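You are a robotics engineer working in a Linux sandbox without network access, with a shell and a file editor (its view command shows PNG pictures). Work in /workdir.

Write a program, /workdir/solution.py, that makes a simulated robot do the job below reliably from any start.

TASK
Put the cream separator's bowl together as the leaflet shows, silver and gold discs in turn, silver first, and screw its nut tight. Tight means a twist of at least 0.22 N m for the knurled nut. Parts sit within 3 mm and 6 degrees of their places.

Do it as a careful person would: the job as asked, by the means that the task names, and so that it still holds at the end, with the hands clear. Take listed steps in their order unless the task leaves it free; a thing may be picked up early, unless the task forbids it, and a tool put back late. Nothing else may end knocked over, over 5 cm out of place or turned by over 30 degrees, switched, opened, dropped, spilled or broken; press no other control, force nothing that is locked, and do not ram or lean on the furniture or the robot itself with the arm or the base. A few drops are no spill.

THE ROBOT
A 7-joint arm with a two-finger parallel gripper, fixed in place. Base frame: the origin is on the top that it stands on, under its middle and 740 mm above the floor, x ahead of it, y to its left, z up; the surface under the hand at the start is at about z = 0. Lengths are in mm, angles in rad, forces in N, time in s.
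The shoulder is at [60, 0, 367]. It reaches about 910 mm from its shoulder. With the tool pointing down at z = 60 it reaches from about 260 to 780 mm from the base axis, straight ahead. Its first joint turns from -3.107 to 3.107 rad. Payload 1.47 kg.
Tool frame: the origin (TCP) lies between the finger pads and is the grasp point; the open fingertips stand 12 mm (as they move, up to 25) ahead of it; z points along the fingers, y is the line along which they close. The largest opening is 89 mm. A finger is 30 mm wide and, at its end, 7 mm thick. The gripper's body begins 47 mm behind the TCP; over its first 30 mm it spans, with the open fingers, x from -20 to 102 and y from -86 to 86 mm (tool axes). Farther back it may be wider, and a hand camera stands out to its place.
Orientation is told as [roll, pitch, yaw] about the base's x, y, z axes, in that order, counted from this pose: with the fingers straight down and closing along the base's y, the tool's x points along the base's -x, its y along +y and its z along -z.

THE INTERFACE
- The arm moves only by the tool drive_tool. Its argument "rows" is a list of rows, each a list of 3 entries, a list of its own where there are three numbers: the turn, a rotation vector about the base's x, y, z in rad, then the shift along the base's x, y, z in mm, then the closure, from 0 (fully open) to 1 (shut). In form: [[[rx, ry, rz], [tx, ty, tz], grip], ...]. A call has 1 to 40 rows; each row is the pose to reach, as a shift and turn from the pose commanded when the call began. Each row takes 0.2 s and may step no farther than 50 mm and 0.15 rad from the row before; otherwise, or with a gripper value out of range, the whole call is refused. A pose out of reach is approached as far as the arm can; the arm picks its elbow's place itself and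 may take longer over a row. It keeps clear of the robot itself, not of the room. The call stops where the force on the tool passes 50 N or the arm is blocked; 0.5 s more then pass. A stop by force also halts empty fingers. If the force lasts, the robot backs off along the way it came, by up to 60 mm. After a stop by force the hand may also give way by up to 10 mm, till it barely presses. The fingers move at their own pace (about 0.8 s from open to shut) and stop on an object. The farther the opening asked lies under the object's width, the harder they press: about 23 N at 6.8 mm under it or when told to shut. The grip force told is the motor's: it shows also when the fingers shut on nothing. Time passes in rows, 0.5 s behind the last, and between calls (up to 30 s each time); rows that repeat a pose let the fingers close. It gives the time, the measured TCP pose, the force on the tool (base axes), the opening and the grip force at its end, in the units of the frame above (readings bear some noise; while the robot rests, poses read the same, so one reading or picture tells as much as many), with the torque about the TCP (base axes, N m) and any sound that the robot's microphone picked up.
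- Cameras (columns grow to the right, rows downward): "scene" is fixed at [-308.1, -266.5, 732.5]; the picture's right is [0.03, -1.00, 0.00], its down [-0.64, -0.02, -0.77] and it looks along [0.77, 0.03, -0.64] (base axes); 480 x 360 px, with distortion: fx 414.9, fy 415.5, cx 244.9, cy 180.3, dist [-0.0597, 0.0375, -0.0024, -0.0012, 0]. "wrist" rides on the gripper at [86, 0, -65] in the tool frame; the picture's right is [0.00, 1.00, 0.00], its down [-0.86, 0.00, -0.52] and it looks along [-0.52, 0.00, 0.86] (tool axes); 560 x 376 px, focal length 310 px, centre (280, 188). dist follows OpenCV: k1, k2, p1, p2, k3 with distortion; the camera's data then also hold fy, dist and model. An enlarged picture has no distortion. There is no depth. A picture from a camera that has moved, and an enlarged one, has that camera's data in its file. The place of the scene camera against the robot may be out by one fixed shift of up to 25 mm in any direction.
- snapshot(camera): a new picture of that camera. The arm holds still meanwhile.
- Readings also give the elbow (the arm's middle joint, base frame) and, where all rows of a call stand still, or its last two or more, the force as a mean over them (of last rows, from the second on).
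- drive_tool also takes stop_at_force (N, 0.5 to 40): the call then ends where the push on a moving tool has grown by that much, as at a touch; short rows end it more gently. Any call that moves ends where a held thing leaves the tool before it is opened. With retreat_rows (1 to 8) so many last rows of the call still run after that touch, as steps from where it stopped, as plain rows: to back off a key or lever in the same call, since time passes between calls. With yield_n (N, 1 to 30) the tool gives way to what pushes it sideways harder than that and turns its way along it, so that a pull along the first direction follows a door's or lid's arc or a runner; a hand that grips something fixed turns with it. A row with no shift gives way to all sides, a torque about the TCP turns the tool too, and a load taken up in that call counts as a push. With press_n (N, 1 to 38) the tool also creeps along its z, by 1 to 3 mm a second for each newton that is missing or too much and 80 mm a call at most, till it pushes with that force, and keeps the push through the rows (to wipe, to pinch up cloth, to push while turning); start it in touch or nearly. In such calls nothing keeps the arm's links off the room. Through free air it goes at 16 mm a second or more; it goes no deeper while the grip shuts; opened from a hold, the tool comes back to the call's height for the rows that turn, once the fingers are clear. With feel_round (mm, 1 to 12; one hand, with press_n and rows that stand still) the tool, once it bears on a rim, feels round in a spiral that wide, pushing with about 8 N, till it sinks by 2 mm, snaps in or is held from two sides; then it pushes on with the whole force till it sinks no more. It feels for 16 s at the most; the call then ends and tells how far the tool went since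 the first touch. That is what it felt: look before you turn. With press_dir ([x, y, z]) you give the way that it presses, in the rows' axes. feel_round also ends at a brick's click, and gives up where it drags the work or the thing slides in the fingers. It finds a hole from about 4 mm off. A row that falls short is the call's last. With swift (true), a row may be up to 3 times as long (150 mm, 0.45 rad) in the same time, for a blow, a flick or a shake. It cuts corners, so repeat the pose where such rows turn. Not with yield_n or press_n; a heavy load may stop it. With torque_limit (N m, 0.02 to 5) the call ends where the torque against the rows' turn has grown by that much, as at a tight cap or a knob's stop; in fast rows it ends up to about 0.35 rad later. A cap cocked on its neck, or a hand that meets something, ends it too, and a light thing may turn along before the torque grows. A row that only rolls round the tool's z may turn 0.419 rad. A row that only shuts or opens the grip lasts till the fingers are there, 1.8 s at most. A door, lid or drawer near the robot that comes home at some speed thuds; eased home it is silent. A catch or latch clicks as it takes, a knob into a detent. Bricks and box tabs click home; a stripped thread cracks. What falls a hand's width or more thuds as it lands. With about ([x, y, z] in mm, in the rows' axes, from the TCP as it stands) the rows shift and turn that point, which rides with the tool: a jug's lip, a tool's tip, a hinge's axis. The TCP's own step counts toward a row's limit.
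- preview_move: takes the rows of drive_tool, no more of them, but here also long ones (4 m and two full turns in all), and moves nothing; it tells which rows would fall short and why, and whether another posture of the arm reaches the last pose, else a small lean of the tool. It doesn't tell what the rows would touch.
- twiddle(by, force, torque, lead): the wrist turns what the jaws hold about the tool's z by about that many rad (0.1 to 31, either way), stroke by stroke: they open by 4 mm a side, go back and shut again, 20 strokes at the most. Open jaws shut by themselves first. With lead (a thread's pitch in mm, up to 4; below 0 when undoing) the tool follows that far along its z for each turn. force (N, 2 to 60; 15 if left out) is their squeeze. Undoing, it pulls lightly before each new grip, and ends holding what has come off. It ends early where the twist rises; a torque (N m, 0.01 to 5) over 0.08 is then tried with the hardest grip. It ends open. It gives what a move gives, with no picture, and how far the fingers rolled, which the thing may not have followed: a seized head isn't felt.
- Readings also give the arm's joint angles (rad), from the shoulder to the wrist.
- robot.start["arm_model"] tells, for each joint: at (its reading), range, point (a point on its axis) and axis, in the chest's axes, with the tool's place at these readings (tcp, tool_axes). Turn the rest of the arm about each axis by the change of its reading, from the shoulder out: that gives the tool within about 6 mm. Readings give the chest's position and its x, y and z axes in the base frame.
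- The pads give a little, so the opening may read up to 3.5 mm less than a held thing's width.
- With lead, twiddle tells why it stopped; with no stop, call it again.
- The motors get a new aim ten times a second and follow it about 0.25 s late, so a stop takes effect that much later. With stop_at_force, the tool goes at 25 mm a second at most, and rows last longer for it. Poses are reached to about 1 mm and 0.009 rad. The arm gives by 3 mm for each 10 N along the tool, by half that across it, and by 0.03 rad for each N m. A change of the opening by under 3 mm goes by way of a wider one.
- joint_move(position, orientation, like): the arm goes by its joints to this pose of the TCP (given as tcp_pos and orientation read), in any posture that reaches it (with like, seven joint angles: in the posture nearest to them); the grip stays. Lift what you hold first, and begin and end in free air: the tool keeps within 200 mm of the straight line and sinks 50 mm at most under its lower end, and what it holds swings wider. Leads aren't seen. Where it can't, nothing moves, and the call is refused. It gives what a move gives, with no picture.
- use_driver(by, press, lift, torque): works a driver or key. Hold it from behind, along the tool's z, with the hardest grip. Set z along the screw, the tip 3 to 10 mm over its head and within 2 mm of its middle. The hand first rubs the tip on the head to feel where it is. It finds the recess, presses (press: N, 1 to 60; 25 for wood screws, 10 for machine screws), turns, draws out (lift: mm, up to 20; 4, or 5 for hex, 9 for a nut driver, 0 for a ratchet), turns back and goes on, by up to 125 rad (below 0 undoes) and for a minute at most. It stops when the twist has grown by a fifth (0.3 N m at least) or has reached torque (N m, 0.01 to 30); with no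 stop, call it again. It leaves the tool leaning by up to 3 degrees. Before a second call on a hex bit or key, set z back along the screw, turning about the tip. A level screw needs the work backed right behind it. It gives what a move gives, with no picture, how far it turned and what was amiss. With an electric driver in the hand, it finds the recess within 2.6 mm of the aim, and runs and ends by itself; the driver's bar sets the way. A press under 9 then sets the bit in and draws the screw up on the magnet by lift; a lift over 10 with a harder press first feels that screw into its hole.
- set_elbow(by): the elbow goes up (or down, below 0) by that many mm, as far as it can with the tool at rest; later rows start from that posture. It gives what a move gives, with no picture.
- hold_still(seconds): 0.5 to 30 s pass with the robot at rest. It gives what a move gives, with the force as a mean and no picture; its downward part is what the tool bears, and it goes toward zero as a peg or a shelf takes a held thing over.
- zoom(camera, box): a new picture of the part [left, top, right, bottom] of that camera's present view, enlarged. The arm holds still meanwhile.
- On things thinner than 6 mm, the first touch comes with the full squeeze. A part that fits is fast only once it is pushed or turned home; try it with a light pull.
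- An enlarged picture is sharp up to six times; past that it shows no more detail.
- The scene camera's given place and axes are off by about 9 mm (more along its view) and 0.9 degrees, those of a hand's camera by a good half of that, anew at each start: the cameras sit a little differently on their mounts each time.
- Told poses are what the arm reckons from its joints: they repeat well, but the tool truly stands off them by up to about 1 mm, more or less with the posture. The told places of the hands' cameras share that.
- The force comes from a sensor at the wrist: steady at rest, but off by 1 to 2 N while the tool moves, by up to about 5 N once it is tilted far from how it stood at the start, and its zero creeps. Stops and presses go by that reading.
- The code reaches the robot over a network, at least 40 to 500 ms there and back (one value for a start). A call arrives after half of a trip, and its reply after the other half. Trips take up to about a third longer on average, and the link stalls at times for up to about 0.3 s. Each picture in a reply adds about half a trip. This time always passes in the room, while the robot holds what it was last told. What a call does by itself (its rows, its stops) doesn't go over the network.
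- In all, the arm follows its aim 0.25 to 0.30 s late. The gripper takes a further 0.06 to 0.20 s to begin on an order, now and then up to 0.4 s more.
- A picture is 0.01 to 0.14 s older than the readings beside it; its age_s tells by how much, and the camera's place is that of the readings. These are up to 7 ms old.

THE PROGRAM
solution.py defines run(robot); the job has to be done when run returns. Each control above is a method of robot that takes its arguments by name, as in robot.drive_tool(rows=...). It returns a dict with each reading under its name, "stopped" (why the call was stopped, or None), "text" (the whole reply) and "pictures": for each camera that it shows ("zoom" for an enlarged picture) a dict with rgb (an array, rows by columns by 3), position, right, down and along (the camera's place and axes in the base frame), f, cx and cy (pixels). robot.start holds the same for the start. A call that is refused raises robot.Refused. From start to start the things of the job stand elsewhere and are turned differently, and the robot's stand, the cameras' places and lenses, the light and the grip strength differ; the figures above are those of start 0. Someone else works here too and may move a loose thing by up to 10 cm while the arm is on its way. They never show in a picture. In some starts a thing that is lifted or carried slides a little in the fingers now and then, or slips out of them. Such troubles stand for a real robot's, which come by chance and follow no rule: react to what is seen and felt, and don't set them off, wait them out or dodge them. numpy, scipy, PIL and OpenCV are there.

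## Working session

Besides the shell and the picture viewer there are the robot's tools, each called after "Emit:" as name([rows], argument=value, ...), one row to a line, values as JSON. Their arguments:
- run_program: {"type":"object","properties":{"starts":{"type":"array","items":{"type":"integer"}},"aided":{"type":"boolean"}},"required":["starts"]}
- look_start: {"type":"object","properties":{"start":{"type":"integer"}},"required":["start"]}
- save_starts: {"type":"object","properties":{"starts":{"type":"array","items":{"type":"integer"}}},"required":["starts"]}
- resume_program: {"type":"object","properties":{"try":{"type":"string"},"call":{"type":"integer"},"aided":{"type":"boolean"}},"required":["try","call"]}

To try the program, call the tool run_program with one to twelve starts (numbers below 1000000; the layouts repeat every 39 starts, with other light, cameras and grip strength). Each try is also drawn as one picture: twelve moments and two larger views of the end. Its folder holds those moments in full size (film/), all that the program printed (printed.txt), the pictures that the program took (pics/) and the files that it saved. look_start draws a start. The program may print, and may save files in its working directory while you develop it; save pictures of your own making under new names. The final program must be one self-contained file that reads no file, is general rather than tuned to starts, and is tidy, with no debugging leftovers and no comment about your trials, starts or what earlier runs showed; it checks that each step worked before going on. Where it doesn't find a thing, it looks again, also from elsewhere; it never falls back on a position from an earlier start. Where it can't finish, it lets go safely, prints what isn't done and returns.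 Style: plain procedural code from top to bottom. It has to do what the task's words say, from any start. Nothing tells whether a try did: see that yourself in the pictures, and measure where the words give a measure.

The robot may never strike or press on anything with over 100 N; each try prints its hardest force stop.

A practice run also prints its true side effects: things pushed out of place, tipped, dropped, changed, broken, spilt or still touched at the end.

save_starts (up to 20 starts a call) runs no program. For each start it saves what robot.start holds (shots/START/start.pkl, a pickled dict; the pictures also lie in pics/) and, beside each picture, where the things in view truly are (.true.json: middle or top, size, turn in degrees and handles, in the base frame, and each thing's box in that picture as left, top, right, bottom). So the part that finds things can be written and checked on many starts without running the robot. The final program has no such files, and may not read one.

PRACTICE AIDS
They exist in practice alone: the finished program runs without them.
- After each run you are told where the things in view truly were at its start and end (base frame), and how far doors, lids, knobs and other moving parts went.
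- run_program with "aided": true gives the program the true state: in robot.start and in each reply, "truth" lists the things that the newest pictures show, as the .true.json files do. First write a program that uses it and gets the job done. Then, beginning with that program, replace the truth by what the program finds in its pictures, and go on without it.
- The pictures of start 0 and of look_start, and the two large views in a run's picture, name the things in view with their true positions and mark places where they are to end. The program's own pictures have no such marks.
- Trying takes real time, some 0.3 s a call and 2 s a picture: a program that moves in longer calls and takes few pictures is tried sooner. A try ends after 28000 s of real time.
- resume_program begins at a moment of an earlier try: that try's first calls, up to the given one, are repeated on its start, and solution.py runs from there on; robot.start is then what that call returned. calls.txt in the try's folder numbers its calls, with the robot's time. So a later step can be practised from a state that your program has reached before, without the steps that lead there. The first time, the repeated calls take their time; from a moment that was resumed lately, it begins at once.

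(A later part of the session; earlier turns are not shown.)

```bash
cd /workdir; wc -l src/*; cat src/00_head.py src/10_see.py
```

```text
  108 src/00_head.py
  279 src/10_see.py
  124 src/15_tumbled.py
  153 src/20_arm.py
  222 src/30_move.py
  321 src/40_find.py
  517 src/50_job.py
 1724 total
"""Assemble the cream separator's bowl: ring, distributor, ten discs, necked disc, hood, nut.

Every part is a solid of revolution. It is found by fitting its circles to the edges in the hand
camera's pictures, measured again in the fingers beside the spindle, lowered by feel and checked
where it sits. Lengths are in mm, angles in rad.
"""
from itertools import product
from types import SimpleNamespace as Record

import cv2
import numpy as np
from scipy.optimize import least_squares, minimize
from scipy.spatial import ConvexHull
from scipy.spatial.transform import Rotation

UP = np.array([0.0, 0.0, 1.0])

# Shapes, as (radius, height over the foot): "body" is the outer profile, "edges" and "under" are the circles
# that show as edges from above and from below, "creases" show from aside, and on "skin" the colour is read.
DISC = dict(body=[(30, 0), (30, 2), (15.3, 16.4), (11.4, 16.5)], edges=[(30, 1.6), (15.3, 16.4), (11.4, 16.4)],
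            under=[(30, 0.4), (17, 14.4), (11.4, 15)], creases=[], skin=(23, 8.9), rests=24.2)
SHAPES = {
    "base": Record(body=[(39.5, 26), (39.5, 33), (32.4, 33.1), (32.4, 39), (31, 41), (7, 41.1), (7, 123), (5.4, 125)],
                   edges=[(39.3, 32.8), (5.6, 125)], skin=(47, 25), rests=0, colour="wood"),
    "ring": Record(body=[(38.5, 0), (38.5, 0.1)], edges=[(38.5, 2.4), (33.7, 2.4)], under=[(38.5, 1.6), (33.7, 1.6)],
                   creases=[], skin=(36.1, 4.2), rests=12, colour="red"),
    "distributor": Record(body=[(26, 0), (26, 3), (13.5, 16), (10.8, 16.1), (10.8, 59), (9.2, 62), (7.5, 62.1)],
                          edges=[(26, 2.5), (10.8, 59), (7.5, 62)], under=[(26, 0.5), (10.8, 59)],
                          creases=[(13.5, 16)], skin=(20, 9.3), rests=0, colour="grey"),
    "silver disc": Record(colour="grey", **DISC),
    "gold disc": Record(colour="gold", **DISC),
    "necked disc": Record(body=[(30, 0), (30, 2), (14.5, 17), (14.5, 33), (13.5, 34), (11.5, 34.1)],
                          edges=[(30, 1.6), (14.3, 33.2), (11.5, 34)], under=[(30, 0.4), (11.5, 17)],
                          creases=[(14.5, 17)], skin=(23, 8.9), rests=0, colour="blue"),
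    "hood": Record(body=[(36.6, 0), (36, 44), (18.6, 63), (18.6, 80), (17.6, 81), (7.6, 81.1)],
                   edges=[(36.6, 1), (18.3, 80.5), (7.6, 81)], under=[(36.6, 0.3), (33, 0), (33, 43)],
                   creases=[(36, 43), (18.6, 63)], skin=(13, 81), rests=0, colour="grey"),
    "nut": Record(body=[(6.8, -0.1), (16.8, 0), (16.8, 13), (16, 14), (6.8, 14.1)], edges=[(16.3, 13.7), (6.8, 14)],
                  under=[(16.3, -0.1), (6.8, -0.1), (16.8, 13)], creases=[(16.8, 0.5)], skin=(11.5, 14), rests=0, colour="gold"),
}
TWO_FACED = ("ring", "nut")
PLAIN_DISCS = ("silver disc", "gold disc")
ASSEMBLY = ["ring", "distributor", *PLAIN_DISCS * 5, "necked disc", "hood", "nut"]
SEATS = [33, 41] + [44 + 3.5 * k for k in range(11)] + [37, 118]
BLOCK = np.array([58.0, 50.0, 25.0])  # the half length, half width and height of the base's wooden block
SPINDLE_TOP = 125.0
NUT_TURNS = 24.0  # the least that the nut turns from the thread's start to its seat
EDGE_FLOOR = 0.025  # the weakest step in log brightness that counts as an edge
SURE_FIT = {"ring": 0.63, "distributor": 0.63, "silver disc": 0.7, "gold disc": 0.7, "necked disc": 0.6,
            "hood": 0.5, "nut": 0.7}

# The bench is mapped on a grid of square cells.
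WORKSPACE = np.array([[-400.0, -750.0], [1050.0, 1000.0]])
CELL = 2.5
GROUND = np.dstack(np.meshgrid(*[np.arange(low, high, CELL) for low, high in WORKSPACE.T], 0.0)).astype(np.float32)

# The robot. Obstacles are boxes: x, y, two half widths, yaw, a radius that pads them, and their top.
SHOULDER = np.array([60.0, 0.0])
PLATE, PLATE_TOP = np.array([[-140.0, -125.0], [147.0, 215.0]]), 100.0
ROBOT_BOXES = [[*PLATE.mean(0), *np.ptp(PLATE, axis=0) / 2, 0, 0, PLATE_TOP],
               [*SHOULDER, 0, 0, 0, 70, 330], [-100, 170, 0, 0, 0, 35, 1200]]
FINGERS_DOWN = np.diag([-1.0, 1.0, -1.0])
CAMERA = np.array([86.0, 0.0, -65.0])
CAMERA_DOWN = 0.54  # the hand's tilt at which its camera looks straight down
SIGHT_LINE = np.array([-np.sin(CAMERA_DOWN), 0, np.cos(CAMERA_DOWN)])
ERROR_SPREAD = np.repeat([10.0, 0.02, 0.003], [3, 3, 7])  # of the camera's shift and turn, and of the joints' readings
WIDEST = 89.0
PAD_EDGES = [((-10, 44.45, 10.7), (8, 44.45, 10.7)), ((-15, 44.45, 6), (-15, 44.45, -8))]  # of an open finger
HAND_TILTS = np.array([-0.78, 1.2])  # farther than this the hand meets the bench
AZIMUTHS = np.radians(np.arange(-175, 180, 10))
TRAVEL_HEIGHT = 190.0  # of the hand's lowest point
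CARRY_HEIGHT = 142.0  # of the held part's lowest point
UNREACHABLE = 100.0  # the cost of a pose out of reach
TOO_CROWDED = 60.0  # the cost above which the hand does not go
WALL_GAP = 95.0  # from the leaflet's lower edge to the beam on the wall

# Grasps for the way onto the spindle. The point of the part's axis at "level" over its foot comes to lie at
# x and y in the tool's axes, "depth" behind the fingertips. The hand leans by "tilt", so that the spindle passes
# between its body and its camera. The part is let go "falls" above its seat.
LEAN = 0.66
DISC_GRASP = Record(level=1, x=-6, ys=[0], depth=6, width=60, opening=76, release=72, tilt=LEAN, falls=7)
GRASPS = {
    "ring": Record(level=2, x=-8, ys=[-36, 36], depth=6, width=6, opening=22, release=14, tilt=LEAN, falls=14.5),
    "distributor": Record(level=50, x=0, ys=[0], depth=10, width=21.6, opening=48, release=40, tilt=LEAN, falls=0),
    "silver disc": DISC_GRASP,
    "gold disc": DISC_GRASP,
    "necked disc": Record(level=30, x=-4, ys=[0], depth=7, width=29, opening=52, release=45, tilt=LEAN, falls=0),
    "hood": Record(level=76.5, x=-4, ys=[0], depth=7, width=37.2, opening=60, release=55, tilt=LEAN, falls=0),
    "nut": Record(level=9, x=0, ys=[0], depth=5.5, width=33.5, opening=55, release=50, tilt=0.0, falls=0),
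}
# A disc that lies flat offers only its thin rim. The pads' corners reach it, and a hard squeeze would shoot it out.
RIM_GRASP = Record(level=1, x=-13, ys=[0], depth=-0.3, width=60, opening=68, tilt=LEAN, cost=9)
GENTLE_SQUEEZE = 6.0  # by how much the opening asked for lies under the rim's width
FLANGE_GRASP = Record(x=-12, depth=3, width=79, release=WIDEST, tilt=0.78)  # of the base, just under the ring

# Where a part that lies awkwardly can be pinched, as (level, width, the level under which it is wider),
# and the most that it may lean when let go if it is to fall on its foot.
PINCHES = {
    "ring": [(2, 6, -np.inf)],
    "distributor": [(48, 21.6, 17), (1.5, 52, -np.inf)],
    "silver disc": [(1, 60, -np.inf)],
    "gold disc": [(1, 60, -np.inf)],
    "necked disc": [(31, 29, 17), (1, 60, -np.inf)],
    "hood": [(77, 37.2, 63), (32, 72, -np.inf)],
    "nut": [(7, 33.5, -np.inf)],
}
RIGHTS_ITSELF = {"ring": 1.0, "distributor": 0.6, "silver disc": 1.3, "gold disc": 1.3, "necked disc": 1.0,
                 "hood": 0.5, "nut": 0.7}


# ---------------------------------------------------------------- pictures

def turn(vector):
    return Rotation.from_rotvec(vector).as_matrix()


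def unit(vector):
    return vector / np.linalg.norm(vector, axis=-1, keepdims=True)


def make_view(picture):
    """A picture with its camera, as told."""
    told = Rotation.from_matrix([picture["right"], picture["down"], picture["along"]]).as_matrix()
    rgb = np.asarray(picture["rgb"])[..., :3].astype(np.float32)
    view = Record(rgb=rgb, told=(np.array(picture["position"], float), told), dist=picture.get("dist"),
                  f=np.array([picture["f"], picture.get("fy") or picture["f"]]),
                  middle=np.array([picture["cx"], picture["cy"]]), clear=np.ones(rgb.shape[:2], np.float32),
                  soft=cv2.GaussianBlur(np.log(rgb + 25), (0, 0), 0.9))
    view.position, view.axes = view.told
    return view


def remount(view, mount, swing=np.eye(3), offset=0.0):
    """Correct a view by its camera's shift and turn on the mount, and by the error of the arm that bears it."""
    position, axes = view.told
    view.position = swing @ (position + mount[:3] @ axes) + offset
    view.axes = turn(mount[3:]).T @ axes @ swing.T


def project(view, points):
    local = (points - view.position) @ view.axes.T
    xy = local[..., :2] / np.maximum(local[..., 2:], 5.0)
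    if view.dist is not None:
        k1, k2, p1, p2 = view.dist[:4]
        x, y = np.clip(xy[..., 0], -2, 2), np.clip(xy[..., 1], -2, 2)
        r2 = x * x + y * y
        grow = 1 + k1 * r2 + k2 * r2 * r2
        xy = np.stack([x * grow + 2 * p1 * x * y + p2 * (r2 + 2 * x * x),
                       y * grow + p1 * (r2 + 2 * y * y) + 2 * p2 * x * y], -1)
    return xy * view.f + view.middle


def ground_point(view, pixel, height):
    ray = np.r_[(np.asarray(pixel) - view.middle) / view.f, 1.0] @ view.axes
    return view.position + ray * (height - view.position[2]) / min(ray[2], -0.2)


def sample(image, pixels, border=cv2.BORDER_CONSTANT):
    grid = pixels.astype(np.float32)
    if grid.ndim == 2:
        return cv2.remap(image, grid[None], None, cv2.INTER_LINEAR, borderMode=border)[0]
    return cv2.remap(image, grid, None, cv2.INTER_LINEAR, borderMode=border)


def chroma(rgb):
    """Redness and blueness against green, whatever the brightness."""
    level = np.log(rgb + 6.0)
    return np.stack([level[..., 0] - level[..., 1], level[..., 2] - level[..., 1]], -1)


def bench_tint(view):
    """The chroma of the bench top, the commonest bright warm colour; other colours are judged against it."""
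    rgb = view.rgb[view.clear > 0]
    tints = chroma(rgb)
    warm = (tints[:, 0] - tints[:, 1] > 0.08) & (rgb[:, 1] > np.percentile(rgb[:, 1], 35))
    counts, red, blue = np.histogram2d(*tints[warm].T, bins=80, range=[(-0.4, 0.4), (-0.8, 0.0)])
    i, j = np.unravel_index(cv2.GaussianBlur(counts, (0, 0), 2).argmax(), counts.shape)
    return np.array([red[i], blue[j]]) + 0.005


def has_colour(tint, colour):
    red, blue = tint[..., 0], tint[..., 1]
    return {"grey": (blue > 0.03) & (blue < 0.55) & (np.abs(red) < 0.2),
            "gold": (blue < -0.3) & (red > 0.03) & (red < 0.45),
            "blue": (blue > 0.54) & (red < -0.25),
            "red": (red > 0.35) & (blue > -0.25),
            "wood": (red > 0.12) & (red < 0.5) & (blue < 0.0)}[colour]


# ---------------------------------------------------------------- finding round parts

def circle(radius, height, count, phase=0.0):
    angles = np.linspace(0, 2 * np.pi, count, endpoint=False) + phase
    return np.stack([radius * np.cos(angles), radius * np.sin(angles), np.full(count, float(height))], -1)


def frame_of(axis):
    """The shortest turn that takes the vertical to this axis."""
    side = np.cross(UP, axis)
    size = np.linalg.norm(side)
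    return turn(side / size * np.arctan2(size, axis[2])) if size > 1e-6 else np.diag([1.0, axis[2], axis[2]])


def hidden_by(part, points, eye):
    """Which of these points the part's wall hides from the eye."""
    frame = frame_of(part.axis)
    local = (points - part.foot) @ frame
    rays = unit((eye - part.foot) @ frame - local)
    body = np.array(SHAPES[part.kind].body) - [0.3, 0]
    (radii, lows), (widenings, rises) = body[:-1].T, np.diff(body, axis=0).T
    wall, slope = radii + (local[:, 2:] - lows) * widenings / rises, rays[:, 2:] * widenings / rises
    a, b, c = ((u[:, :2] * v[:, :2]).sum(1, keepdims=True) - less
               for u, v, less in ((rays, rays, slope ** 2), (local, rays, wall * slope), (local, local, wall ** 2)))
    meets = b * b > a * c
    distances = (np.multiply.outer([1, -1], np.sqrt(meets * (b * b - a * c))) - b) / (a + 1e-12)
    heights = local[:, 2:] + distances * rays[:, 2:] - lows
    return (meets & (distances > 0.8) & (heights >= 0) & (heights <= rises)).any((0, 2))


def circle_lines(circles):
    rings = [circle(radius, height, int(24 + 1.2 * radius)) for radius, height in circles]
    return [(ring, unit(np.cross(UP, ring))) for ring in rings]


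def flank_lines(kind, eye):
    """The straight lines along which the part's wall turns away from an eye that is given in its axes."""
    body, lines = np.array(SHAPES[kind].body), []
    for (radius, low), (widening, rise) in zip(body, np.diff(body, axis=0)):
        cosine = (radius + widening / rise * (eye[2] - low)) / (np.hypot(*eye[:2]) + 1e-6)
        if rise > 5 and abs(cosine) < 1:
            for angle in np.arctan2(eye[1], eye[0]) + np.arccos(cosine) * np.array([1, -1]):
                outward = np.array([np.cos(angle), np.sin(angle), 0])
                along, shares = widening * outward + rise * UP, np.linspace(0.1, 0.9, int(rise / 2.5) + 2)
                lines.append((radius * outward + low * UP + np.outer(shares, along), np.outer(shares > 0, unit(along))))
    return lines


def outline(view, part, others=(), circles=None):
    """The visible points of the part's edges with their tangents and line numbers, and the share that is visible.

    The edges are these circles, else those of an upright part, or all that a tumbled one shows.
    """
    shape, frame = SHAPES[part.kind], frame_of(part.axis)
    eye = (view.position - part.foot) @ frame
    if circles is None and getattr(part, "tumbled", False):
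        lines = circle_lines(shape.edges + shape.creases if unit(eye)[2] > -0.25 else shape.under)
        lines += flank_lines(part.kind, eye)
    else:
        lines = circle_lines(circles or shape.edges)
    points, tangents = (np.vstack(column) @ frame.T for column in zip(*lines))
    points += part.foot
    which = np.concatenate([np.full(len(line), k) for k, (line, _) in enumerate(lines)])
    seen = sample(view.clear, project(view, points)) > 0.99
    for body in (part, *others):
        seen &= ~hidden_by(body, points, view.position)
    return points[seen], tangents[seen], which[seen], seen.mean()


def find_edges(view, points, tangents, reach):
    """The best edge within reach (pixels) across each model point: its pixel, normal and strength."""
    pixels = project(view, points)
    along = unit(project(view, points + 0.05 * tangents) - pixels)
    normals = np.stack([along[:, 1], -along[:, 0]], -1)
    steps = np.arange(-np.ceil(reach) - 1, np.ceil(reach) + 1.1, 0.5)
    line = pixels[:, None] + steps[None, :, None] * normals[:, None]
    profile = sum(sample(view.soft, line + k * along[:, None], cv2.BORDER_REPLICATE) for k in (-1.5, 0, 1.5)) / 3
    slope = np.linalg.norm(profile[:, 2:] - profile[:, :-2], axis=-1)
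    before, here, after = slope[:, :-2], slope[:, 1:-1], slope[:, 2:]
    peaks = (here >= before) & (here > after)
    worth = peaks * np.sqrt(here) * np.exp(-0.7 * (steps[2:-2] / reach) ** 2)
    rows, best = np.arange(len(points)), worth.argmax(1)
    before, here, after = before[rows, best], here[rows, best], after[rows, best]
    offset = steps[2:-2][best] + 0.25 * (before - after) / np.minimum(before - 2 * here + after, -1e-6)
    return pixels + offset[:, None] * normals, normals, here * peaks[rows, best]


def fit_part(views, guess, freedom=(50, 50, 0.01, 1e-4), reaches=(4, 2.5, 1.2, 0.8), others=(), circles=None):
    """Move a guessed part till its edges lie on those of the pictures.

    freedom: how far it may plausibly be off in x, y, z and tilt; reaches: search widths in mm.
    The result's support is the share of its visible outline that the pictures confirm.
    """
    part = Record(**{**vars(guess), "support": 0.0, "shown": 0.0})
    spread, change = np.array([*freedom, freedom[3]], float), np.zeros(5)

    def frame(change):
        return frame_of(guess.axis) @ turn([change[3], change[4], 0])

    def misses(change):
        foot, axes = guess.foot + change[:3], frame(change)
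        return np.concatenate([((project(view, foot + points @ axes.T) - pixels) * normals).sum(1)
                               for view, points, pixels, normals in matches])

    for reach in reaches:
        matches, facts, shown = [], [], []
        for number, view in enumerate(views):
            points, tangents, which, share = outline(view, part, others, circles)
            shown.append(share)
            if len(points) >= 12:
                scale = view.f[0] / max((part.foot - view.position) @ view.axes[2], 30.0)
                pixels, normals, strength = find_edges(view, points, tangents, max(reach * scale, 1.5))
                matches.append((view, (points - part.foot) @ frame(change), pixels, normals))
                facts.append([strength > EDGE_FLOOR, which + 100 * number, np.full(len(which), scale)])
        part.shown = np.mean(shown)
        if not matches:
            return part
        firm, which, scale = np.hstack(facts)
        tolerance = np.maximum(0.25 * reach * scale, 0.4)
        for _ in range(4):
            miss = misses(change)
            slopes = np.stack([(misses(change + 1e-3 * e) - miss) * 1e3 for e in np.eye(5)], -1)
            weights = firm / (1 + (miss / tolerance) ** 2) / tolerance ** 2 / 4
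            change -= np.linalg.solve((slopes.T * weights) @ slopes + np.diag(spread ** -2),
                                      (slopes.T * weights) @ miss + change / spread ** 2)
        part.foot, part.axis = guess.foot + change[:3], frame(change) @ UP
    good = firm * (np.abs(misses(change)) < np.maximum(0.55 * reaches[-1] * scale, 0.9))
    part.support = float(np.mean([good[which == k].mean() for k in set(which) if (which == k).sum() > 5] or [0]))
    return part


def shows_colour(views, part, others=()):
    """Whether the pictures have the part's colour where the part would be."""
    points = part.foot + circle(*SHAPES[part.kind].skin, 48) @ frame_of(part.axis).T
    tints = []
    for view in views:
        pixels = project(view, points)
        seen = sample(view.clear, pixels) > 0.99
        for other in others:
            seen &= ~hidden_by(other, points, view.position)
        tints += list(chroma(sample(view.rgb, pixels))[seen] - view.tint)
    return len(tints) > 3 and bool(has_colour(np.median(tints, axis=0), SHAPES[part.kind].colour))


def is_print(view, part):
    """Whether a seeming distributor has paper round it; the leaflet's pale prints can pass for one."""
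    pixels = project(view, part.foot + np.vstack([circle(radius, 0, 32) for radius in (38, 46)]))
    pale = has_colour(chroma(sample(view.rgb, pixels)) - view.tint, "grey")
    shown = sample(view.clear, pixels) > 0.99
    return part.kind == "distributor" and (pale & shown).sum() > 0.28 * shown.sum()


def roundness_maps(view, corner, size, cell, circles):
    """For each circle (radius, height), how well it fits the picture round each cell of a level grid."""
    x, y = np.meshgrid(corner[0] + cell * np.arange(size[0]), corner[1] + cell * np.arange(size[1]))
    maps = []
    for radius, height in circles:
        pixels = project(view, np.stack([x, y, np.full(x.shape, height)], -1))
        level = sample(view.soft, pixels, cv2.BORDER_REPLICATE)
        gx, gy = (cv2.Sobel(level, cv2.CV_32F, i, 1 - i, scale=0.125) for i in (1, 0))
        xx, yy, xy = (gx * gx).sum(-1), (gy * gy).sum(-1), (gx * gy).sum(-1)
        weight = sample(view.clear, pixels) / (xx + yy + 0.03 ** 2)
        half = int(radius / cell) + 3
        u, v = np.meshgrid(*[np.arange(-half, half + 1.0)] * 2)
        band = np.exp(-(np.hypot(u, v) - radius / cell) ** 2)
        band /= band.sum() * np.maximum(u * u + v * v, 1)
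        maps.append(cv2.filter2D((xx - yy) * weight, -1, band * (u * u - v * v), borderType=cv2.BORDER_CONSTANT)
                    + cv2.filter2D(2 * xy * weight, -1, band * 2 * u * v, borderType=cv2.BORDER_CONSTANT))
    return maps


def detect(view, kind, near=None, within=0.0, height=None, least=0.55):
    """The upright parts of this kind in the picture (or near a place), the surest first."""
    shape = SHAPES[kind]
    height = shape.rests if height is None else height
    rows, columns = view.clear.shape
    seen = np.array([ground_point(view, (u, v), height)[:2] for u in (0, columns) for v in (0, rows)])
    low, high = np.maximum(seen.min(0), WORKSPACE[0]), np.minimum(seen.max(0), WORKSPACE[1])
    if near is not None:
        low, high = np.maximum(low, near[:2] - within - 45), np.minimum(high, near[:2] + within + 45)
    if (high - low).min() < 30:
        return []
    cell = float(np.clip(0.9 * (view.position[2] - height) / view.f[0], 0.8, 1.8))
    size = ((high - low) / cell).astype(int)
    score = np.mean(roundness_maps(view, low, size, cell, [(r, z + height) for r, z in shape.edges]), axis=0)
    peaks = np.argwhere((score == cv2.dilate(score, np.ones((15, 15)))) & (score > 0.3))
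    found = []
    for row, column in sorted(peaks.tolist(), key=lambda p: -score[p[0], p[1]])[:24]:
        guess = Record(kind=kind, foot=np.r_[low + cell * np.array([column, row]), height], axis=UP)
        if near is not None and np.linalg.norm(guess.foot[:2] - near[:2]) > within:
            continue
        if not shows_colour([view], guess) or is_print(view, guess):
            continue
        part = fit_part([view], guess, (50, 50, 2, 1e-4), (2.5, 1.2, 0.8))
        part.score = (part.support + float(score[row, column])) / 2
        if part.score > least and part.shown > 0.4:
            found.append(part)
    return sorted(found, key=lambda part: -part.score)
```

```bash
cd /workdir; cat src/15_tumbled.py src/20_arm.py
```

```text
# ---------------------------------------------------------------- finding a part that has tumbled

def height_of(kind):
    return max(SHAPES[kind].body[-1][1], 4.0)


def radius_of(kind):
    return max(radius for radius, _ in SHAPES[kind].body)


def reach_of(kind):
    return np.hypot(radius_of(kind), height_of(kind) / 2)


def middle_of(part):
    return part.foot + height_of(part.kind) / 2 * part.axis


def surface_of(part):
    """Points round the corners of the part's profile."""
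    return part.foot + np.vstack([circle(*corner, 24) for corner in SHAPES[part.kind].body]) @ frame_of(part.axis).T


def coloured(view, colour):
    """Where the picture has this colour."""
    return has_colour(chroma(cv2.GaussianBlur(view.rgb, (0, 0), 1)) - view.tint, colour) & (view.clear > 0)


def covered(view, blocks):
    """Where the picture shows any of these convex sets of points."""
    mask = np.zeros(view.clear.shape, np.uint8)
    for block in blocks:
        block = block[(block - view.position) @ view.axes[2] > 20]
        if len(block):
            cv2.fillConvexPoly(mask, cv2.convexHull(project(view, block).round().astype(np.int32)), 1)
    return mask > 0


def edge_field(view, colour, place, cell, half):
    """The directions of the edges near this colour, as doubled angles, on a coarse square round a place."""
    step = cell * view.f[0] / ((place - view.position) @ view.axes[2])
    level = cv2.GaussianBlur(view.soft, (0, 0), 0.3 * step)
    gx, gy = (cv2.Sobel(level, cv2.CV_32F, i, 1 - i, scale=0.125 * step) for i in (1, 0))
    xx, yy, xy = (gx * gx).sum(-1), (gy * gy).sum(-1), (gx * gy).sum(-1)
    near = cv2.GaussianBlur(coloured(view, colour).astype(np.float32), (0, 0), 2 * step)
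    field = np.dstack([xx - yy, 2 * xy]) * (np.clip(0.3 + 4 * near, 0, 1) * view.clear / (xx + yy + 0.05 ** 2))[..., None]
    corner = project(view, place) - half * step
    grid = corner + step * np.dstack(np.meshgrid(*[np.arange(2 * half + 1)] * 2))
    return sample(cv2.GaussianBlur(field, (0, 0), 0.9 * step), grid), corner, step


def pose_guesses(views, kind, place, known):
    """The likeliest poses of a part near a place, whichever way it lies."""
    size = int(reach_of(kind) / 1.2) + 2
    fields = [edge_field(view, SHAPES[kind].colour, place, 1.5, size + 42) for view in views]
    steps = np.arange(-44, 44.1, 2)
    middles = (place + np.stack(np.meshgrid(steps, steps, steps[8:-4]), -1)).reshape(-1, len(steps), 3)
    taken = sum(np.linalg.norm(middles - middle_of(other), axis=-1) < 4.5 for other in known)
    lookups = [(project(view, middles) - corner) / step - size for view, (_, corner, step) in zip(views, fields)]
    ups = 1 - np.arange(0.5, 400) / 200
    rounds = np.arange(400) * np.pi * (3 - 5 ** 0.5)
    guesses = []
    for axis in np.c_[np.sqrt(1 - ups ** 2)[:, None] * np.c_[np.cos(rounds), np.sin(rounds)], ups]:
        part = Record(kind=kind, foot=place - height_of(kind) / 2 * axis, axis=axis, tumbled=True)
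        score = -1.0 * (middles[..., 2] < place[2] - surface_of(part)[:, 2].min() - 4) - taken
        for view, (field, _, step), lookup in zip(views, fields, lookups):
            points, tangents, _, _ = outline(view, part)
            along = project(view, points + tangents) - project(view, points)
            columns, rows = np.clip(((project(view, points) - project(view, place)) / step).round() + size, 0, 2 * size).T
            template = np.zeros((2 * size + 1, 2 * size + 1, 2), np.float32)
            angles = 2 * np.arctan2(along[:, 0], -along[:, 1])
            template[rows.astype(int), columns.astype(int)] = np.c_[np.cos(angles), np.sin(angles)]
            fit = cv2.matchTemplate(field, template, cv2.TM_CCORR) / (template.any(-1).sum() + 30)
            score += sample(fit, lookup) / len(views)
        part.foot, part.score = part.foot + middles.reshape(-1, 3)[score.argmax()] - place, score.max()
        guesses.append(part)
    distinct = []
    for part in sorted(guesses, key=lambda part: -part.score):
        if all(part.axis @ other.axis < 0.96 or np.linalg.norm(part.foot - other.foot) > 12 for other in distinct):
            distinct.append(part)
    return distinct[:12]


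def turn_over(part):
    """Take the part's other face for its foot."""
    part.foot, part.axis = part.foot + height_of(part.kind) * part.axis, -part.axis


def settled(part, last_axis):
    """Take a part that is all but upright or on the bench as being so, and a two-faced one as facing as it did."""
    if part.kind in TWO_FACED and part.axis @ last_axis < 0:
        turn_over(part)
    if abs(part.axis[2]) > 0.997:
        part.axis = np.sign(part.axis[2]) * UP
    lowest, rests = surface_of(part)[:, 2].min(), SHAPES[part.kind].rests
    if part.axis[2] == 1 and abs(lowest - rests - 1) < 4:
        part.foot[2], part.tumbled = rests, False
    elif lowest < 4.5:
        part.foot[2] -= lowest
    return part


def sunk_in(part, boxes):
    """How deep the part would be in the bench or in one of these obstacles."""
    points = surface_of(part)
    return -min(points[:, 2].min(), corner_gap(beside(points, boxes), points[:, 2:] - boxes[:, 6]).min())


def can_lie_so(job, part):
    """Whether the part would rest on something, without being sunk in the bench or a fixed thing."""
    return sunk_in(part, obstacles(job, job.parts)) < 5.5 and sunk_in(part, obstacles(job)) > -10


def tumbled_in(job, views, kind, place):
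    """The part of this kind that the pictures show near a place, unless it is a known one; or None."""
    others = round_about(job, place)
    known = [other for other in others if other.kind == kind]
    fits = [fit_part(views, guess, (20, 20, 20, 0.5), (5, 3, 2, 1.5), others)
            for guess in pose_guesses(views, kind, place, known)]
    fits = [part for part in fits if part.shown > 0.3 and can_lie_so(job, part) and shows_colour(views, part, others)
            and all(np.linalg.norm(middle_of(part) - middle_of(other)) > 5 for other in known)]
    return max(fits, key=lambda part: part.support, default=None)


# ---------------------------------------------------------------- the arm

def wrapped(angle):
    return (angle + np.pi) % (2 * np.pi) - np.pi


def heading_of(point):
    return np.arctan2(point[..., 1] - SHOULDER[1], point[..., 0] - SHOULDER[0])


def hand_axes(azimuth, tilt):
    """The tool's axes with the camera toward this azimuth, and the wrist leaning away from it by tilt."""
    return turn(np.multiply.outer(azimuth - np.pi, UP)) @ turn([0, tilt, 0]) @ FINGERS_DOWN


def finger_tip(width):
    """How far the fingertips stand ahead of the TCP at this opening."""
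    return np.interp(width, [0, 20, 34, 45, 60, 75, 89], [23.6, 24.4, 23.8, 22.8, 20.4, 16.6, 11.5])


def arm_model(start):
    model, chest = start["arm_model"], np.array(start["chest position"])
    return Record(at=np.array(model["at"]), range=np.array(model["range"]), points=model["point"] + chest,
                  axes=unit(np.array(model["axis"])), tcp=model["tcp"] + chest,
                  tool=Rotation.from_matrix(np.transpose(model["tool_axes"])).as_matrix())


def arm_frames(arm, angles):
    """Joint points, joint axes, TCPs and tool axes for rows of joint angles."""
    rotation, shift, points, axes = np.tile(np.eye(3), (len(angles), 1, 1)), 0.0, [], []
    for point, axis, change in zip(arm.points, arm.axes, (angles - arm.at).T):
        points.append(rotation @ point + shift)
        axes.append(rotation @ axis)
        rotation = rotation @ turn(np.outer(change, axis))
        shift = points[-1] - rotation @ point
    return np.stack(points, 1), np.stack(axes, 1), rotation @ arm.tcp + shift, rotation @ arm.tool


def solve_arm(arm, tcps, tools):
    """Elbow-up joint angles for rows of tool poses, and by how much each falls short."""
    heading = heading_of(tcps)
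    lean = tools[:, 0, 2] * np.cos(heading) + tools[:, 1, 2] * np.sin(heading)
    angles = np.tile([0, 0.6, 0, 2.1, 0, 0.0, 0], (len(tcps), 1))
    angles[:, 0], angles[:, 5] = heading, 0.9 - lean
    angles[:, 6] = wrapped(heading - np.arctan2(tools[:, 1, 0], tools[:, 0, 0]))
    for step in range(50):
        points, axes, tcp, tool = arm_frames(arm, angles)
        miss = np.c_[(tcps - tcp) / 300, Rotation.from_matrix(tools @ tool.transpose(0, 2, 1)).as_rotvec()]
        slopes = np.concatenate([np.cross(axes, tcp[:, None] - points) / 300, axes], -1)
        beyond = angles - np.clip(angles, *(arm.range + [0.3, -0.3]).T)
        near_limit, swivel = 0.01 * (beyond != 0) * (step < 44), np.eye(7)[2] * 6e-4 * (step < 44)
        damping = (near_limit + swivel + 3e-4)[:, None] * np.eye(7)
        change = np.linalg.solve(slopes @ slopes.transpose(0, 2, 1) + damping, slopes @ miss[..., None]
                                 - (near_limit * beyond + swivel * angles)[..., None])[..., 0]
        change /= np.maximum(np.abs(change).max(1, keepdims=True) / 0.3, 1)
        angles = np.clip(angles + change, *(arm.range + [0.04, -0.04]).T)
    return angles, 300 * np.linalg.norm(miss, axis=1)


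def hand_balls(width):
    """Balls (x, y, z, radius in tool axes) that fill the hand at this opening; the pads come first."""
    tip, side = finger_tip(width), width / 2
    half = [(x, side + 3.5, tip - back, 4.5) for x in (-11, 0, 11) for back in (4.5, 17, 30)]
    half += [(0, side + 6, tip - 45, 14), (0, side + 19, tip - 60, 13), (0, side + 29, tip - 75, 14),
             (3, 26, -71, 25), (0, 20, -105, 34)]
    pairs = [(x, sign * y, z, radius) for x, y, z, radius in half for sign in (1, -1)]
    return np.array(pairs + [(3, 0, -70, 24), (-38, 0, -101, 25), (91, 0, -76, 26), (62, 0, -102, 15),
                             (0, 0, -150, 46), (0, 0, -200, 50)])


def boxes_of(part):
    """Round columns that cover a part."""
    radii, heights = np.array(SHAPES[part.kind].body).T
    levels = np.linspace(heights[0], heights[-1], 6 + 6 * (heights[-1] > 50))
    levels = np.unique(np.r_[heights[:-1], levels].round())
    radii = np.interp(levels, heights, radii)
    middles = part.foot + np.outer(levels, part.axis)
    return np.c_[middles[:, :2], np.zeros((len(levels), 3)), radii, middles[:, 2] + 1 + radii * np.hypot(*part.axis[:2])]


def obstacles(job, skip=()):
    standing = [part for part in job.parts + job.bowl if not any(part is other for other in skip)]
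    return np.vstack([job.fixtures + job.walls + job.rest] + [boxes_of(part) for part in standing])


def corner_gap(one, other):
    """The distance to a corner, from the distances to its two faces; below zero inside."""
    return np.hypot(np.maximum(one, 0), np.maximum(other, 0)) + np.minimum(np.maximum(one, other), 0)


def beside(points, boxes):
    """The level distance from each point to each box."""
    x, y = points[..., None, 0] - boxes[:, 0], points[..., None, 1] - boxes[:, 1]
    cos, sin = np.cos(boxes[:, 4]), np.sin(boxes[:, 4])
    return corner_gap(np.abs(x * cos + y * sin) - boxes[:, 2], np.abs(y * cos - x * sin) - boxes[:, 3]) - boxes[:, 5]


def beyond_area(job, points):
    return (points[..., :2] @ job.area[:, :2].T + job.area[:, 2]).max(-1)


def before_leaflet(job, points):
    return sample(job.leaflet, (points[..., :2] - WORKSPACE[0]) / CELL, cv2.BORDER_REPLICATE)


def crowding(job, balls, radii, boxes, may_touch_bench=0):
    """For rows of balls, a cost for their nearness to things, and how deep they would go into one.

    The leaflet leans from its lower edge toward a wall. Over what lies beyond the known area a funnel is kept free.
    """
    height = balls[..., 2]
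    near = (beside(balls.mean(1), boxes) < 260).any(0)
    things = corner_gap(beside(balls, boxes[near]), height[..., None] - boxes[near, 6])
    leaflet = 0.87 * (before_leaflet(job, balls) + 0.55 * np.minimum(height, 240))
    bench = height + 30 * (np.arange(len(radii)) < may_touch_bench)
    funnel = np.minimum(65 + 0.6 * height, 200) - beyond_area(job, balls)
    room = (np.dstack([funnel, leaflet, bench, things]) - radii[:, None]).min(1)
    depth = np.maximum(-room[:, 1:].min(1), 0)
    return np.linalg.norm(np.maximum(22 - room, 0) ** 2, axis=1) / 50 + 15 * (room.min(1) < 0) + 6 * depth, depth


def hand_crowding(job, tcps, tools, width, boxes):
    hand = hand_balls(width)
    return crowding(job, tcps[:, None] + hand[:, :3] @ tools.transpose(0, 2, 1), hand[:, 3], boxes, may_touch_bench=18)


def rate_arm(job, tcps, tools, boxes):
    """Joint angles for rows of tool poses and a cost for each: reach, the forearm's room, limits, easy postures."""
    angles, short = solve_arm(job.arm, tcps, tools)
    points, share = arm_frames(job.arm, angles)[0], np.linspace(0, 1, 6)[:, None]
    forearm = points[:, None, 5] * (1 - share) + points[:, None, 3] * share
    margin = np.minimum(angles - job.arm.range[:, 0], job.arm.range[:, 1] - angles).min(1)
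    cost = (UNREACHABLE * (short > 1) + 2 * short + crowding(job, forearm, np.full(6, 58), boxes)[0]
            + 20 * np.maximum(0.3 - margin, 0) + 6 * np.maximum(0.45 - angles[:, 5], 0)
            + 6 * np.maximum(0.9 - angles[:, 3], 0) + 6 * np.maximum(-0.5 - angles[:, 1], 0)
            + 2 * np.abs(angles[:, 2]) + 0.3 * np.abs(angles[:, 6]))
    return angles, cost


def rate_poses(job, tcps, tools, width, skip=()):
    """Joint angles and the whole cost for rows of tool poses."""
    boxes = obstacles(job, skip)
    angles, cost = rate_arm(job, tcps, tools, boxes)
    return angles, cost + hand_crowding(job, tcps, tools, width, boxes)[0]


def overhead(tcps, tools):
    """These TCPs, raised or lowered till the hand is just above everything."""
    hand = hand_balls(45)
    lowest = (tools[..., 2, :] @ hand[:, :3].T - hand[:, 3]).min(-1)
    return tcps * [1, 1, 0] + np.multiply.outer(TRAVEL_HEIGHT - lowest, UP)
```

```bash
cd /workdir; cat src/30_move.py
```

```text
# ---------------------------------------------------------------- moving and looking

class Trouble(Exception):
    """A step that cannot be done."""


def order(job, control, **arguments):
    job.reading = getattr(job.robot, control)(**arguments)
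    return job.reading


def told_pose(reading):
    """The TCP and the tool's axes, as the arm reckons them."""
    return np.array(reading["tcp_pos"]), Rotation.from_euler("xyz", reading["orientation"]).as_matrix() @ FINGERS_DOWN


def arm_error(job, reading):
    """The turn and the shift that take a told place to the true one, since the joints read a little wrong."""
    _, _, tcps, tools = arm_frames(job.arm, reading["joint angles"] + np.outer([0, 1], job.joint_errors))
    swing = tools[1] @ tools[0].T
    return swing, tcps[1] - swing @ tcps[0]


def pose_of(job, reading=None):
    """The true TCP and tool axes, now or at an earlier reading."""
    (swing, offset), (tcp, tool) = arm_error(job, reading or job.reading), told_pose(reading or job.reading)
    return swing @ tcp + offset, swing @ tool


def tcp_of(job):
    return pose_of(job)[0]


def swing_between(before, after):
    return Rotation.from_matrix(after @ before.T).as_rotvec()


def drive(job, poses, step=40.0, **limits):
    """Go in straight lines through these (TCP, tool axes), step mm a row, and come to rest.

    Tells whether the hand got there.
    """
    true_swing, offset = arm_error(job, job.reading)
    poses = [((tcp - offset) @ true_swing, true_swing.T @ tool) for tcp, tool in poses]
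    while poses:
        from_tcp, from_tool = told_pose(job.reading)
        path = [(from_tcp, from_tool)]
        for tcp, tool in poses:
            (last_tcp, last_tool), swing = path[-1], swing_between(path[-1][1], tool)
            count = int(max(np.linalg.norm(tcp - last_tcp) / step, np.linalg.norm(swing) / 0.13)) + 1
            path += [(last_tcp + share * (tcp - last_tcp), turn(share * swing) @ last_tool)
                     for share in np.arange(1, count + 1) / count]
        rows = [[swing_between(from_tool, tool).tolist(), (tcp - from_tcp).tolist(), 1 - job.opening / WIDEST]
                for tcp, tool in path[1:40]]
        rows = rows[:np.argmax([np.linalg.norm(row[0]) > 2.9 for row in rows] + [True])]
        reply = order(job, "drive_tool", rows=rows + rows[-1:], **limits)
        (tcp, tool), (aim_tcp, aim_tool) = told_pose(reply), path[len(rows)]
        if reply["stopped"] or np.linalg.norm(aim_tcp - tcp) > 8 or np.linalg.norm(swing_between(tool, aim_tool)) > 0.1:
            return False
        poses = path[len(rows) + 1:]
    return True


def shift(job, by, step=40.0, **limits):
    """Move the hand by this much without turning it."""
    tcp, tool = pose_of(job)
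    return drive(job, [(tcp + by, tool)], step, **limits)


def rise(job):
    """Go straight up till the hand is above everything."""
    missing = overhead(*pose_of(job))[2] - tcp_of(job)[2]
    if missing > 20:
        shift(job, missing * UP)


def set_fingers(job, opening):
    job.opening = float(opening)
    shift(job, np.zeros(3))


def arc_to(job, tcp, tool):
    """Go to this pose, keeping off the shoulder and turning about the vertical, so that a held part stays level."""
    from_tcp, from_tool = pose_of(job)
    headings = np.unwrap([heading_of(from_tcp), heading_of(tcp)])
    radii = [np.linalg.norm(end[:2] - SHOULDER) for end in (from_tcp, tcp)]
    azimuths = headings + wrapped([np.arctan2(end[1, 0], end[0, 0]) for end in (from_tool, tool)] - headings)
    spin = azimuths[1] - azimuths[0]
    rest = swing_between(from_tool, turn(-spin * UP) @ tool)
    count = int(max(np.linalg.norm(tcp - from_tcp) / 36, (abs(spin) + np.linalg.norm(rest)) / 0.12)) + 1
    poses = []
    for share in np.arange(1, count + 1) / count:
        point = from_tcp + share * (tcp - from_tcp)
        outward = point[:2] - SHOULDER
        point[:2] = SHOULDER + unit(outward) * max(np.linalg.norm(outward), min(*radii, 330))
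        poses.append((point, turn(share * spin * UP) @ turn(share * rest) @ from_tool))
    return drive(job, poses)


def swing_to(job, tcp, tool, angles):
    """Go by the joints, which also sets the arm's posture; or on an arc, if the arm finds no such way."""
    orientation = Rotation.from_matrix(tool @ FINGERS_DOWN).as_euler("xyz")
    try:
        reply = order(job, "joint_move", position=tcp.tolist(), orientation=orientation.tolist(), like=angles.tolist())
    except job.robot.Refused:
        return arc_to(job, tcp, tool)
    return not reply["stopped"]


def way_costs(job, starts, ends):
    """How crowded the hand gets at worst on each way by the joints from one posture to another."""
    _, _, tcps, tools = arm_frames(job.arm, np.linspace(starts, ends, 15).reshape(-1, 7))
    return hand_crowding(job, tcps, tools, WIDEST, obstacles(job))[0].reshape(15, -1).max(0)


def way_to(job, here, angles):
    """The stops on the way to a posture, and the way's cost. One stop, drawn in or raised, leads round things."""
    _, _, (tcp,), (tool,) = arm_frames(job.arm, (here + angles)[None] / 2)
    outward = np.r_[unit(tcp[:2] - SHOULDER), 0]
    tcps = np.array([tcp + out * outward + up * UP for out in (-240, -160, -80, 0, 80) for up in (0, 70, 140)])
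    stops, costs = rate_poses(job, tcps, np.tile(tool, (len(tcps), 1, 1)), WIDEST)
    costs += np.maximum(way_costs(job, here, stops), way_costs(job, stops, angles)) + effort(job, stops) + 3
    best, direct = np.argmin(costs), way_costs(job, here, angles)[0]
    if min(direct, costs[best]) > 12 or costs[best] < direct: print("   way", direct.round(1), costs[best].round(1), way_costs(job, here, here).round(1))  # DEBUG
    return ([(tcps[best], tool, stops[best])], costs[best]) if costs[best] < direct else ([], direct)


def travel(job, tcp, tool, angles):
    """Take the hand to a pose above everything, unless the way is too crowded. Tells whether it got there.

    If it meets something on the way, it goes back.
    """
    rise(job)
    start, here = pose_of(job), np.array(job.reading["joint angles"])
    stops, cost = way_to(job, here, angles)
    if cost > way_costs(job, here, here)[0] + TOO_CROWDED:
        return False
    arrived = all(swing_to(job, *stop) for stop in stops + [(tcp, tool, angles)])
    if "force" in (job.reading["stopped"] or ""):
        swing_to(job, *start, here)
    return arrived


def eye_of(start):
    """The hand's camera in the tool's axes."""
    eye, (tcp, tool) = make_view(start["pictures"]["wrist"]), told_pose(start)
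    eye.position, eye.axes = eye.told = (eye.position - tcp) @ tool, eye.axes @ tool
    return eye


def box_round(job, point, span):
    """The part of the hand camera's present view that shows span mm round a point."""
    eye, (tcp, tool) = job.eye, pose_of(job)
    point, size = (point - tcp) @ tool, np.array(eye.clear.shape[::-1])
    half = np.minimum(eye.f[0] * span / ((point - eye.position) @ eye.axes[2]) * size / size[1], size) / 2
    middle = np.clip(project(eye, point), half, size - half)
    return np.r_[middle - half, middle + half].tolist()


def mask_robot(job, view):
    """Mark the fingers and the robot's plate as being in a picture's way."""
    tcp, tool = pose_of(job, view.reading)
    tip, side = finger_tip(view.reading["grip_width"]), view.reading["grip_width"] / 2
    pad = [(x, side + y, tip - z) for x in (-16, 16) for y in (-0.5, 9) for z in (-1, 50)]
    link = [(x, side + y, tip - z) for x in (-12, 12) for y, z in ((5, 15), (14, 15), (45, 70), (0, 70))]
    blocks = [tcp + (np.array(block) * [1, sign, 1]) @ tool.T for block in (pad, link) for sign in (1, -1)]
    plate = [(x, y, z) for x in np.linspace(*PLATE[:, 0], 12) for y in np.linspace(*PLATE[:, 1], 12) for z in (70, PLATE_TOP)]
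    view.in_the_way = blocks + [np.array(plate)]
    view.clear[:] = ~covered(view, view.in_the_way)


def look(job, point=None, span=110):
    """A picture from the hand's camera, enlarged round a point if one is given."""
    if point is None:
        view = make_view(job.robot.snapshot(camera="wrist")["pictures"]["wrist"])
    else:
        view = make_view(job.robot.zoom(camera="wrist", box=box_round(job, point, span))["pictures"]["zoom"])
    view.reading = job.reading
    remount(view, job.mount, *arm_error(job, view.reading))
    mask_robot(job, view)
    view.tint = bench_tint(view) if job.tint is None else job.tint
    return view


def effort(job, angles):
    """A small cost for the way from the present posture."""
    return 0.25 * np.abs(angles - job.reading["joint angles"]).sum(1)


def aim_camera(job, point, distance, tools, preference):
    """Turn the camera on a point from this far, with the best of these tool axes; preference is a cost for each.

    Tells whether it could.
    """
    tcps = point - tools @ (CAMERA + distance * SIGHT_LINE)
    angles, cost = rate_poses(job, tcps, tools, WIDEST)
    best = np.argmin(cost + preference + effort(job, angles))
    if cost[best] > 20: print("   aim", point.round(), cost[best].round(1))  # DEBUG
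    return cost[best] < TOO_CROWDED and travel(job, tcps[best], tools[best], angles[best])


def look_down(job, place, height, side=None):
    """A picture from straight above a place, or from as near to it as the arm can go.

    side: the azimuth, counted from the arm's heading, that the camera should rather take.
    """
    too_far = max(beyond_area(job, place) - 90, 0)
    outward = place[:2] - too_far * unit(place[:2] - np.mean(job.places, axis=0) + 1e-6) - SHOULDER
    point = np.r_[SHOULDER + unit(outward) * np.clip(np.linalg.norm(outward), 240, 680), 0]
    preference = 0 if side is None else 6 * np.abs(wrapped(AZIMUTHS - side))
    aim_camera(job, point, height, hand_axes(heading_of(point) + AZIMUTHS, CAMERA_DOWN), preference)
    return look(job)


def look_aslant(job, point, side, span):
    """An enlarged picture of span mm round a point, from about this side of the arm's heading; or None."""
    tools = np.vstack([hand_axes(heading_of(point) + AZIMUTHS, tilt) for tilt in (0.1, 0.5, 0.95)])
    wanted = unit(circle(0.47, 1, 1, heading_of(point) + side))
    aimed = aim_camera(job, point, 300, tools, 20 * np.linalg.norm(tools @ SIGHT_LINE + wanted, axis=1))
    return look(job, point, span) if aimed else None
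```

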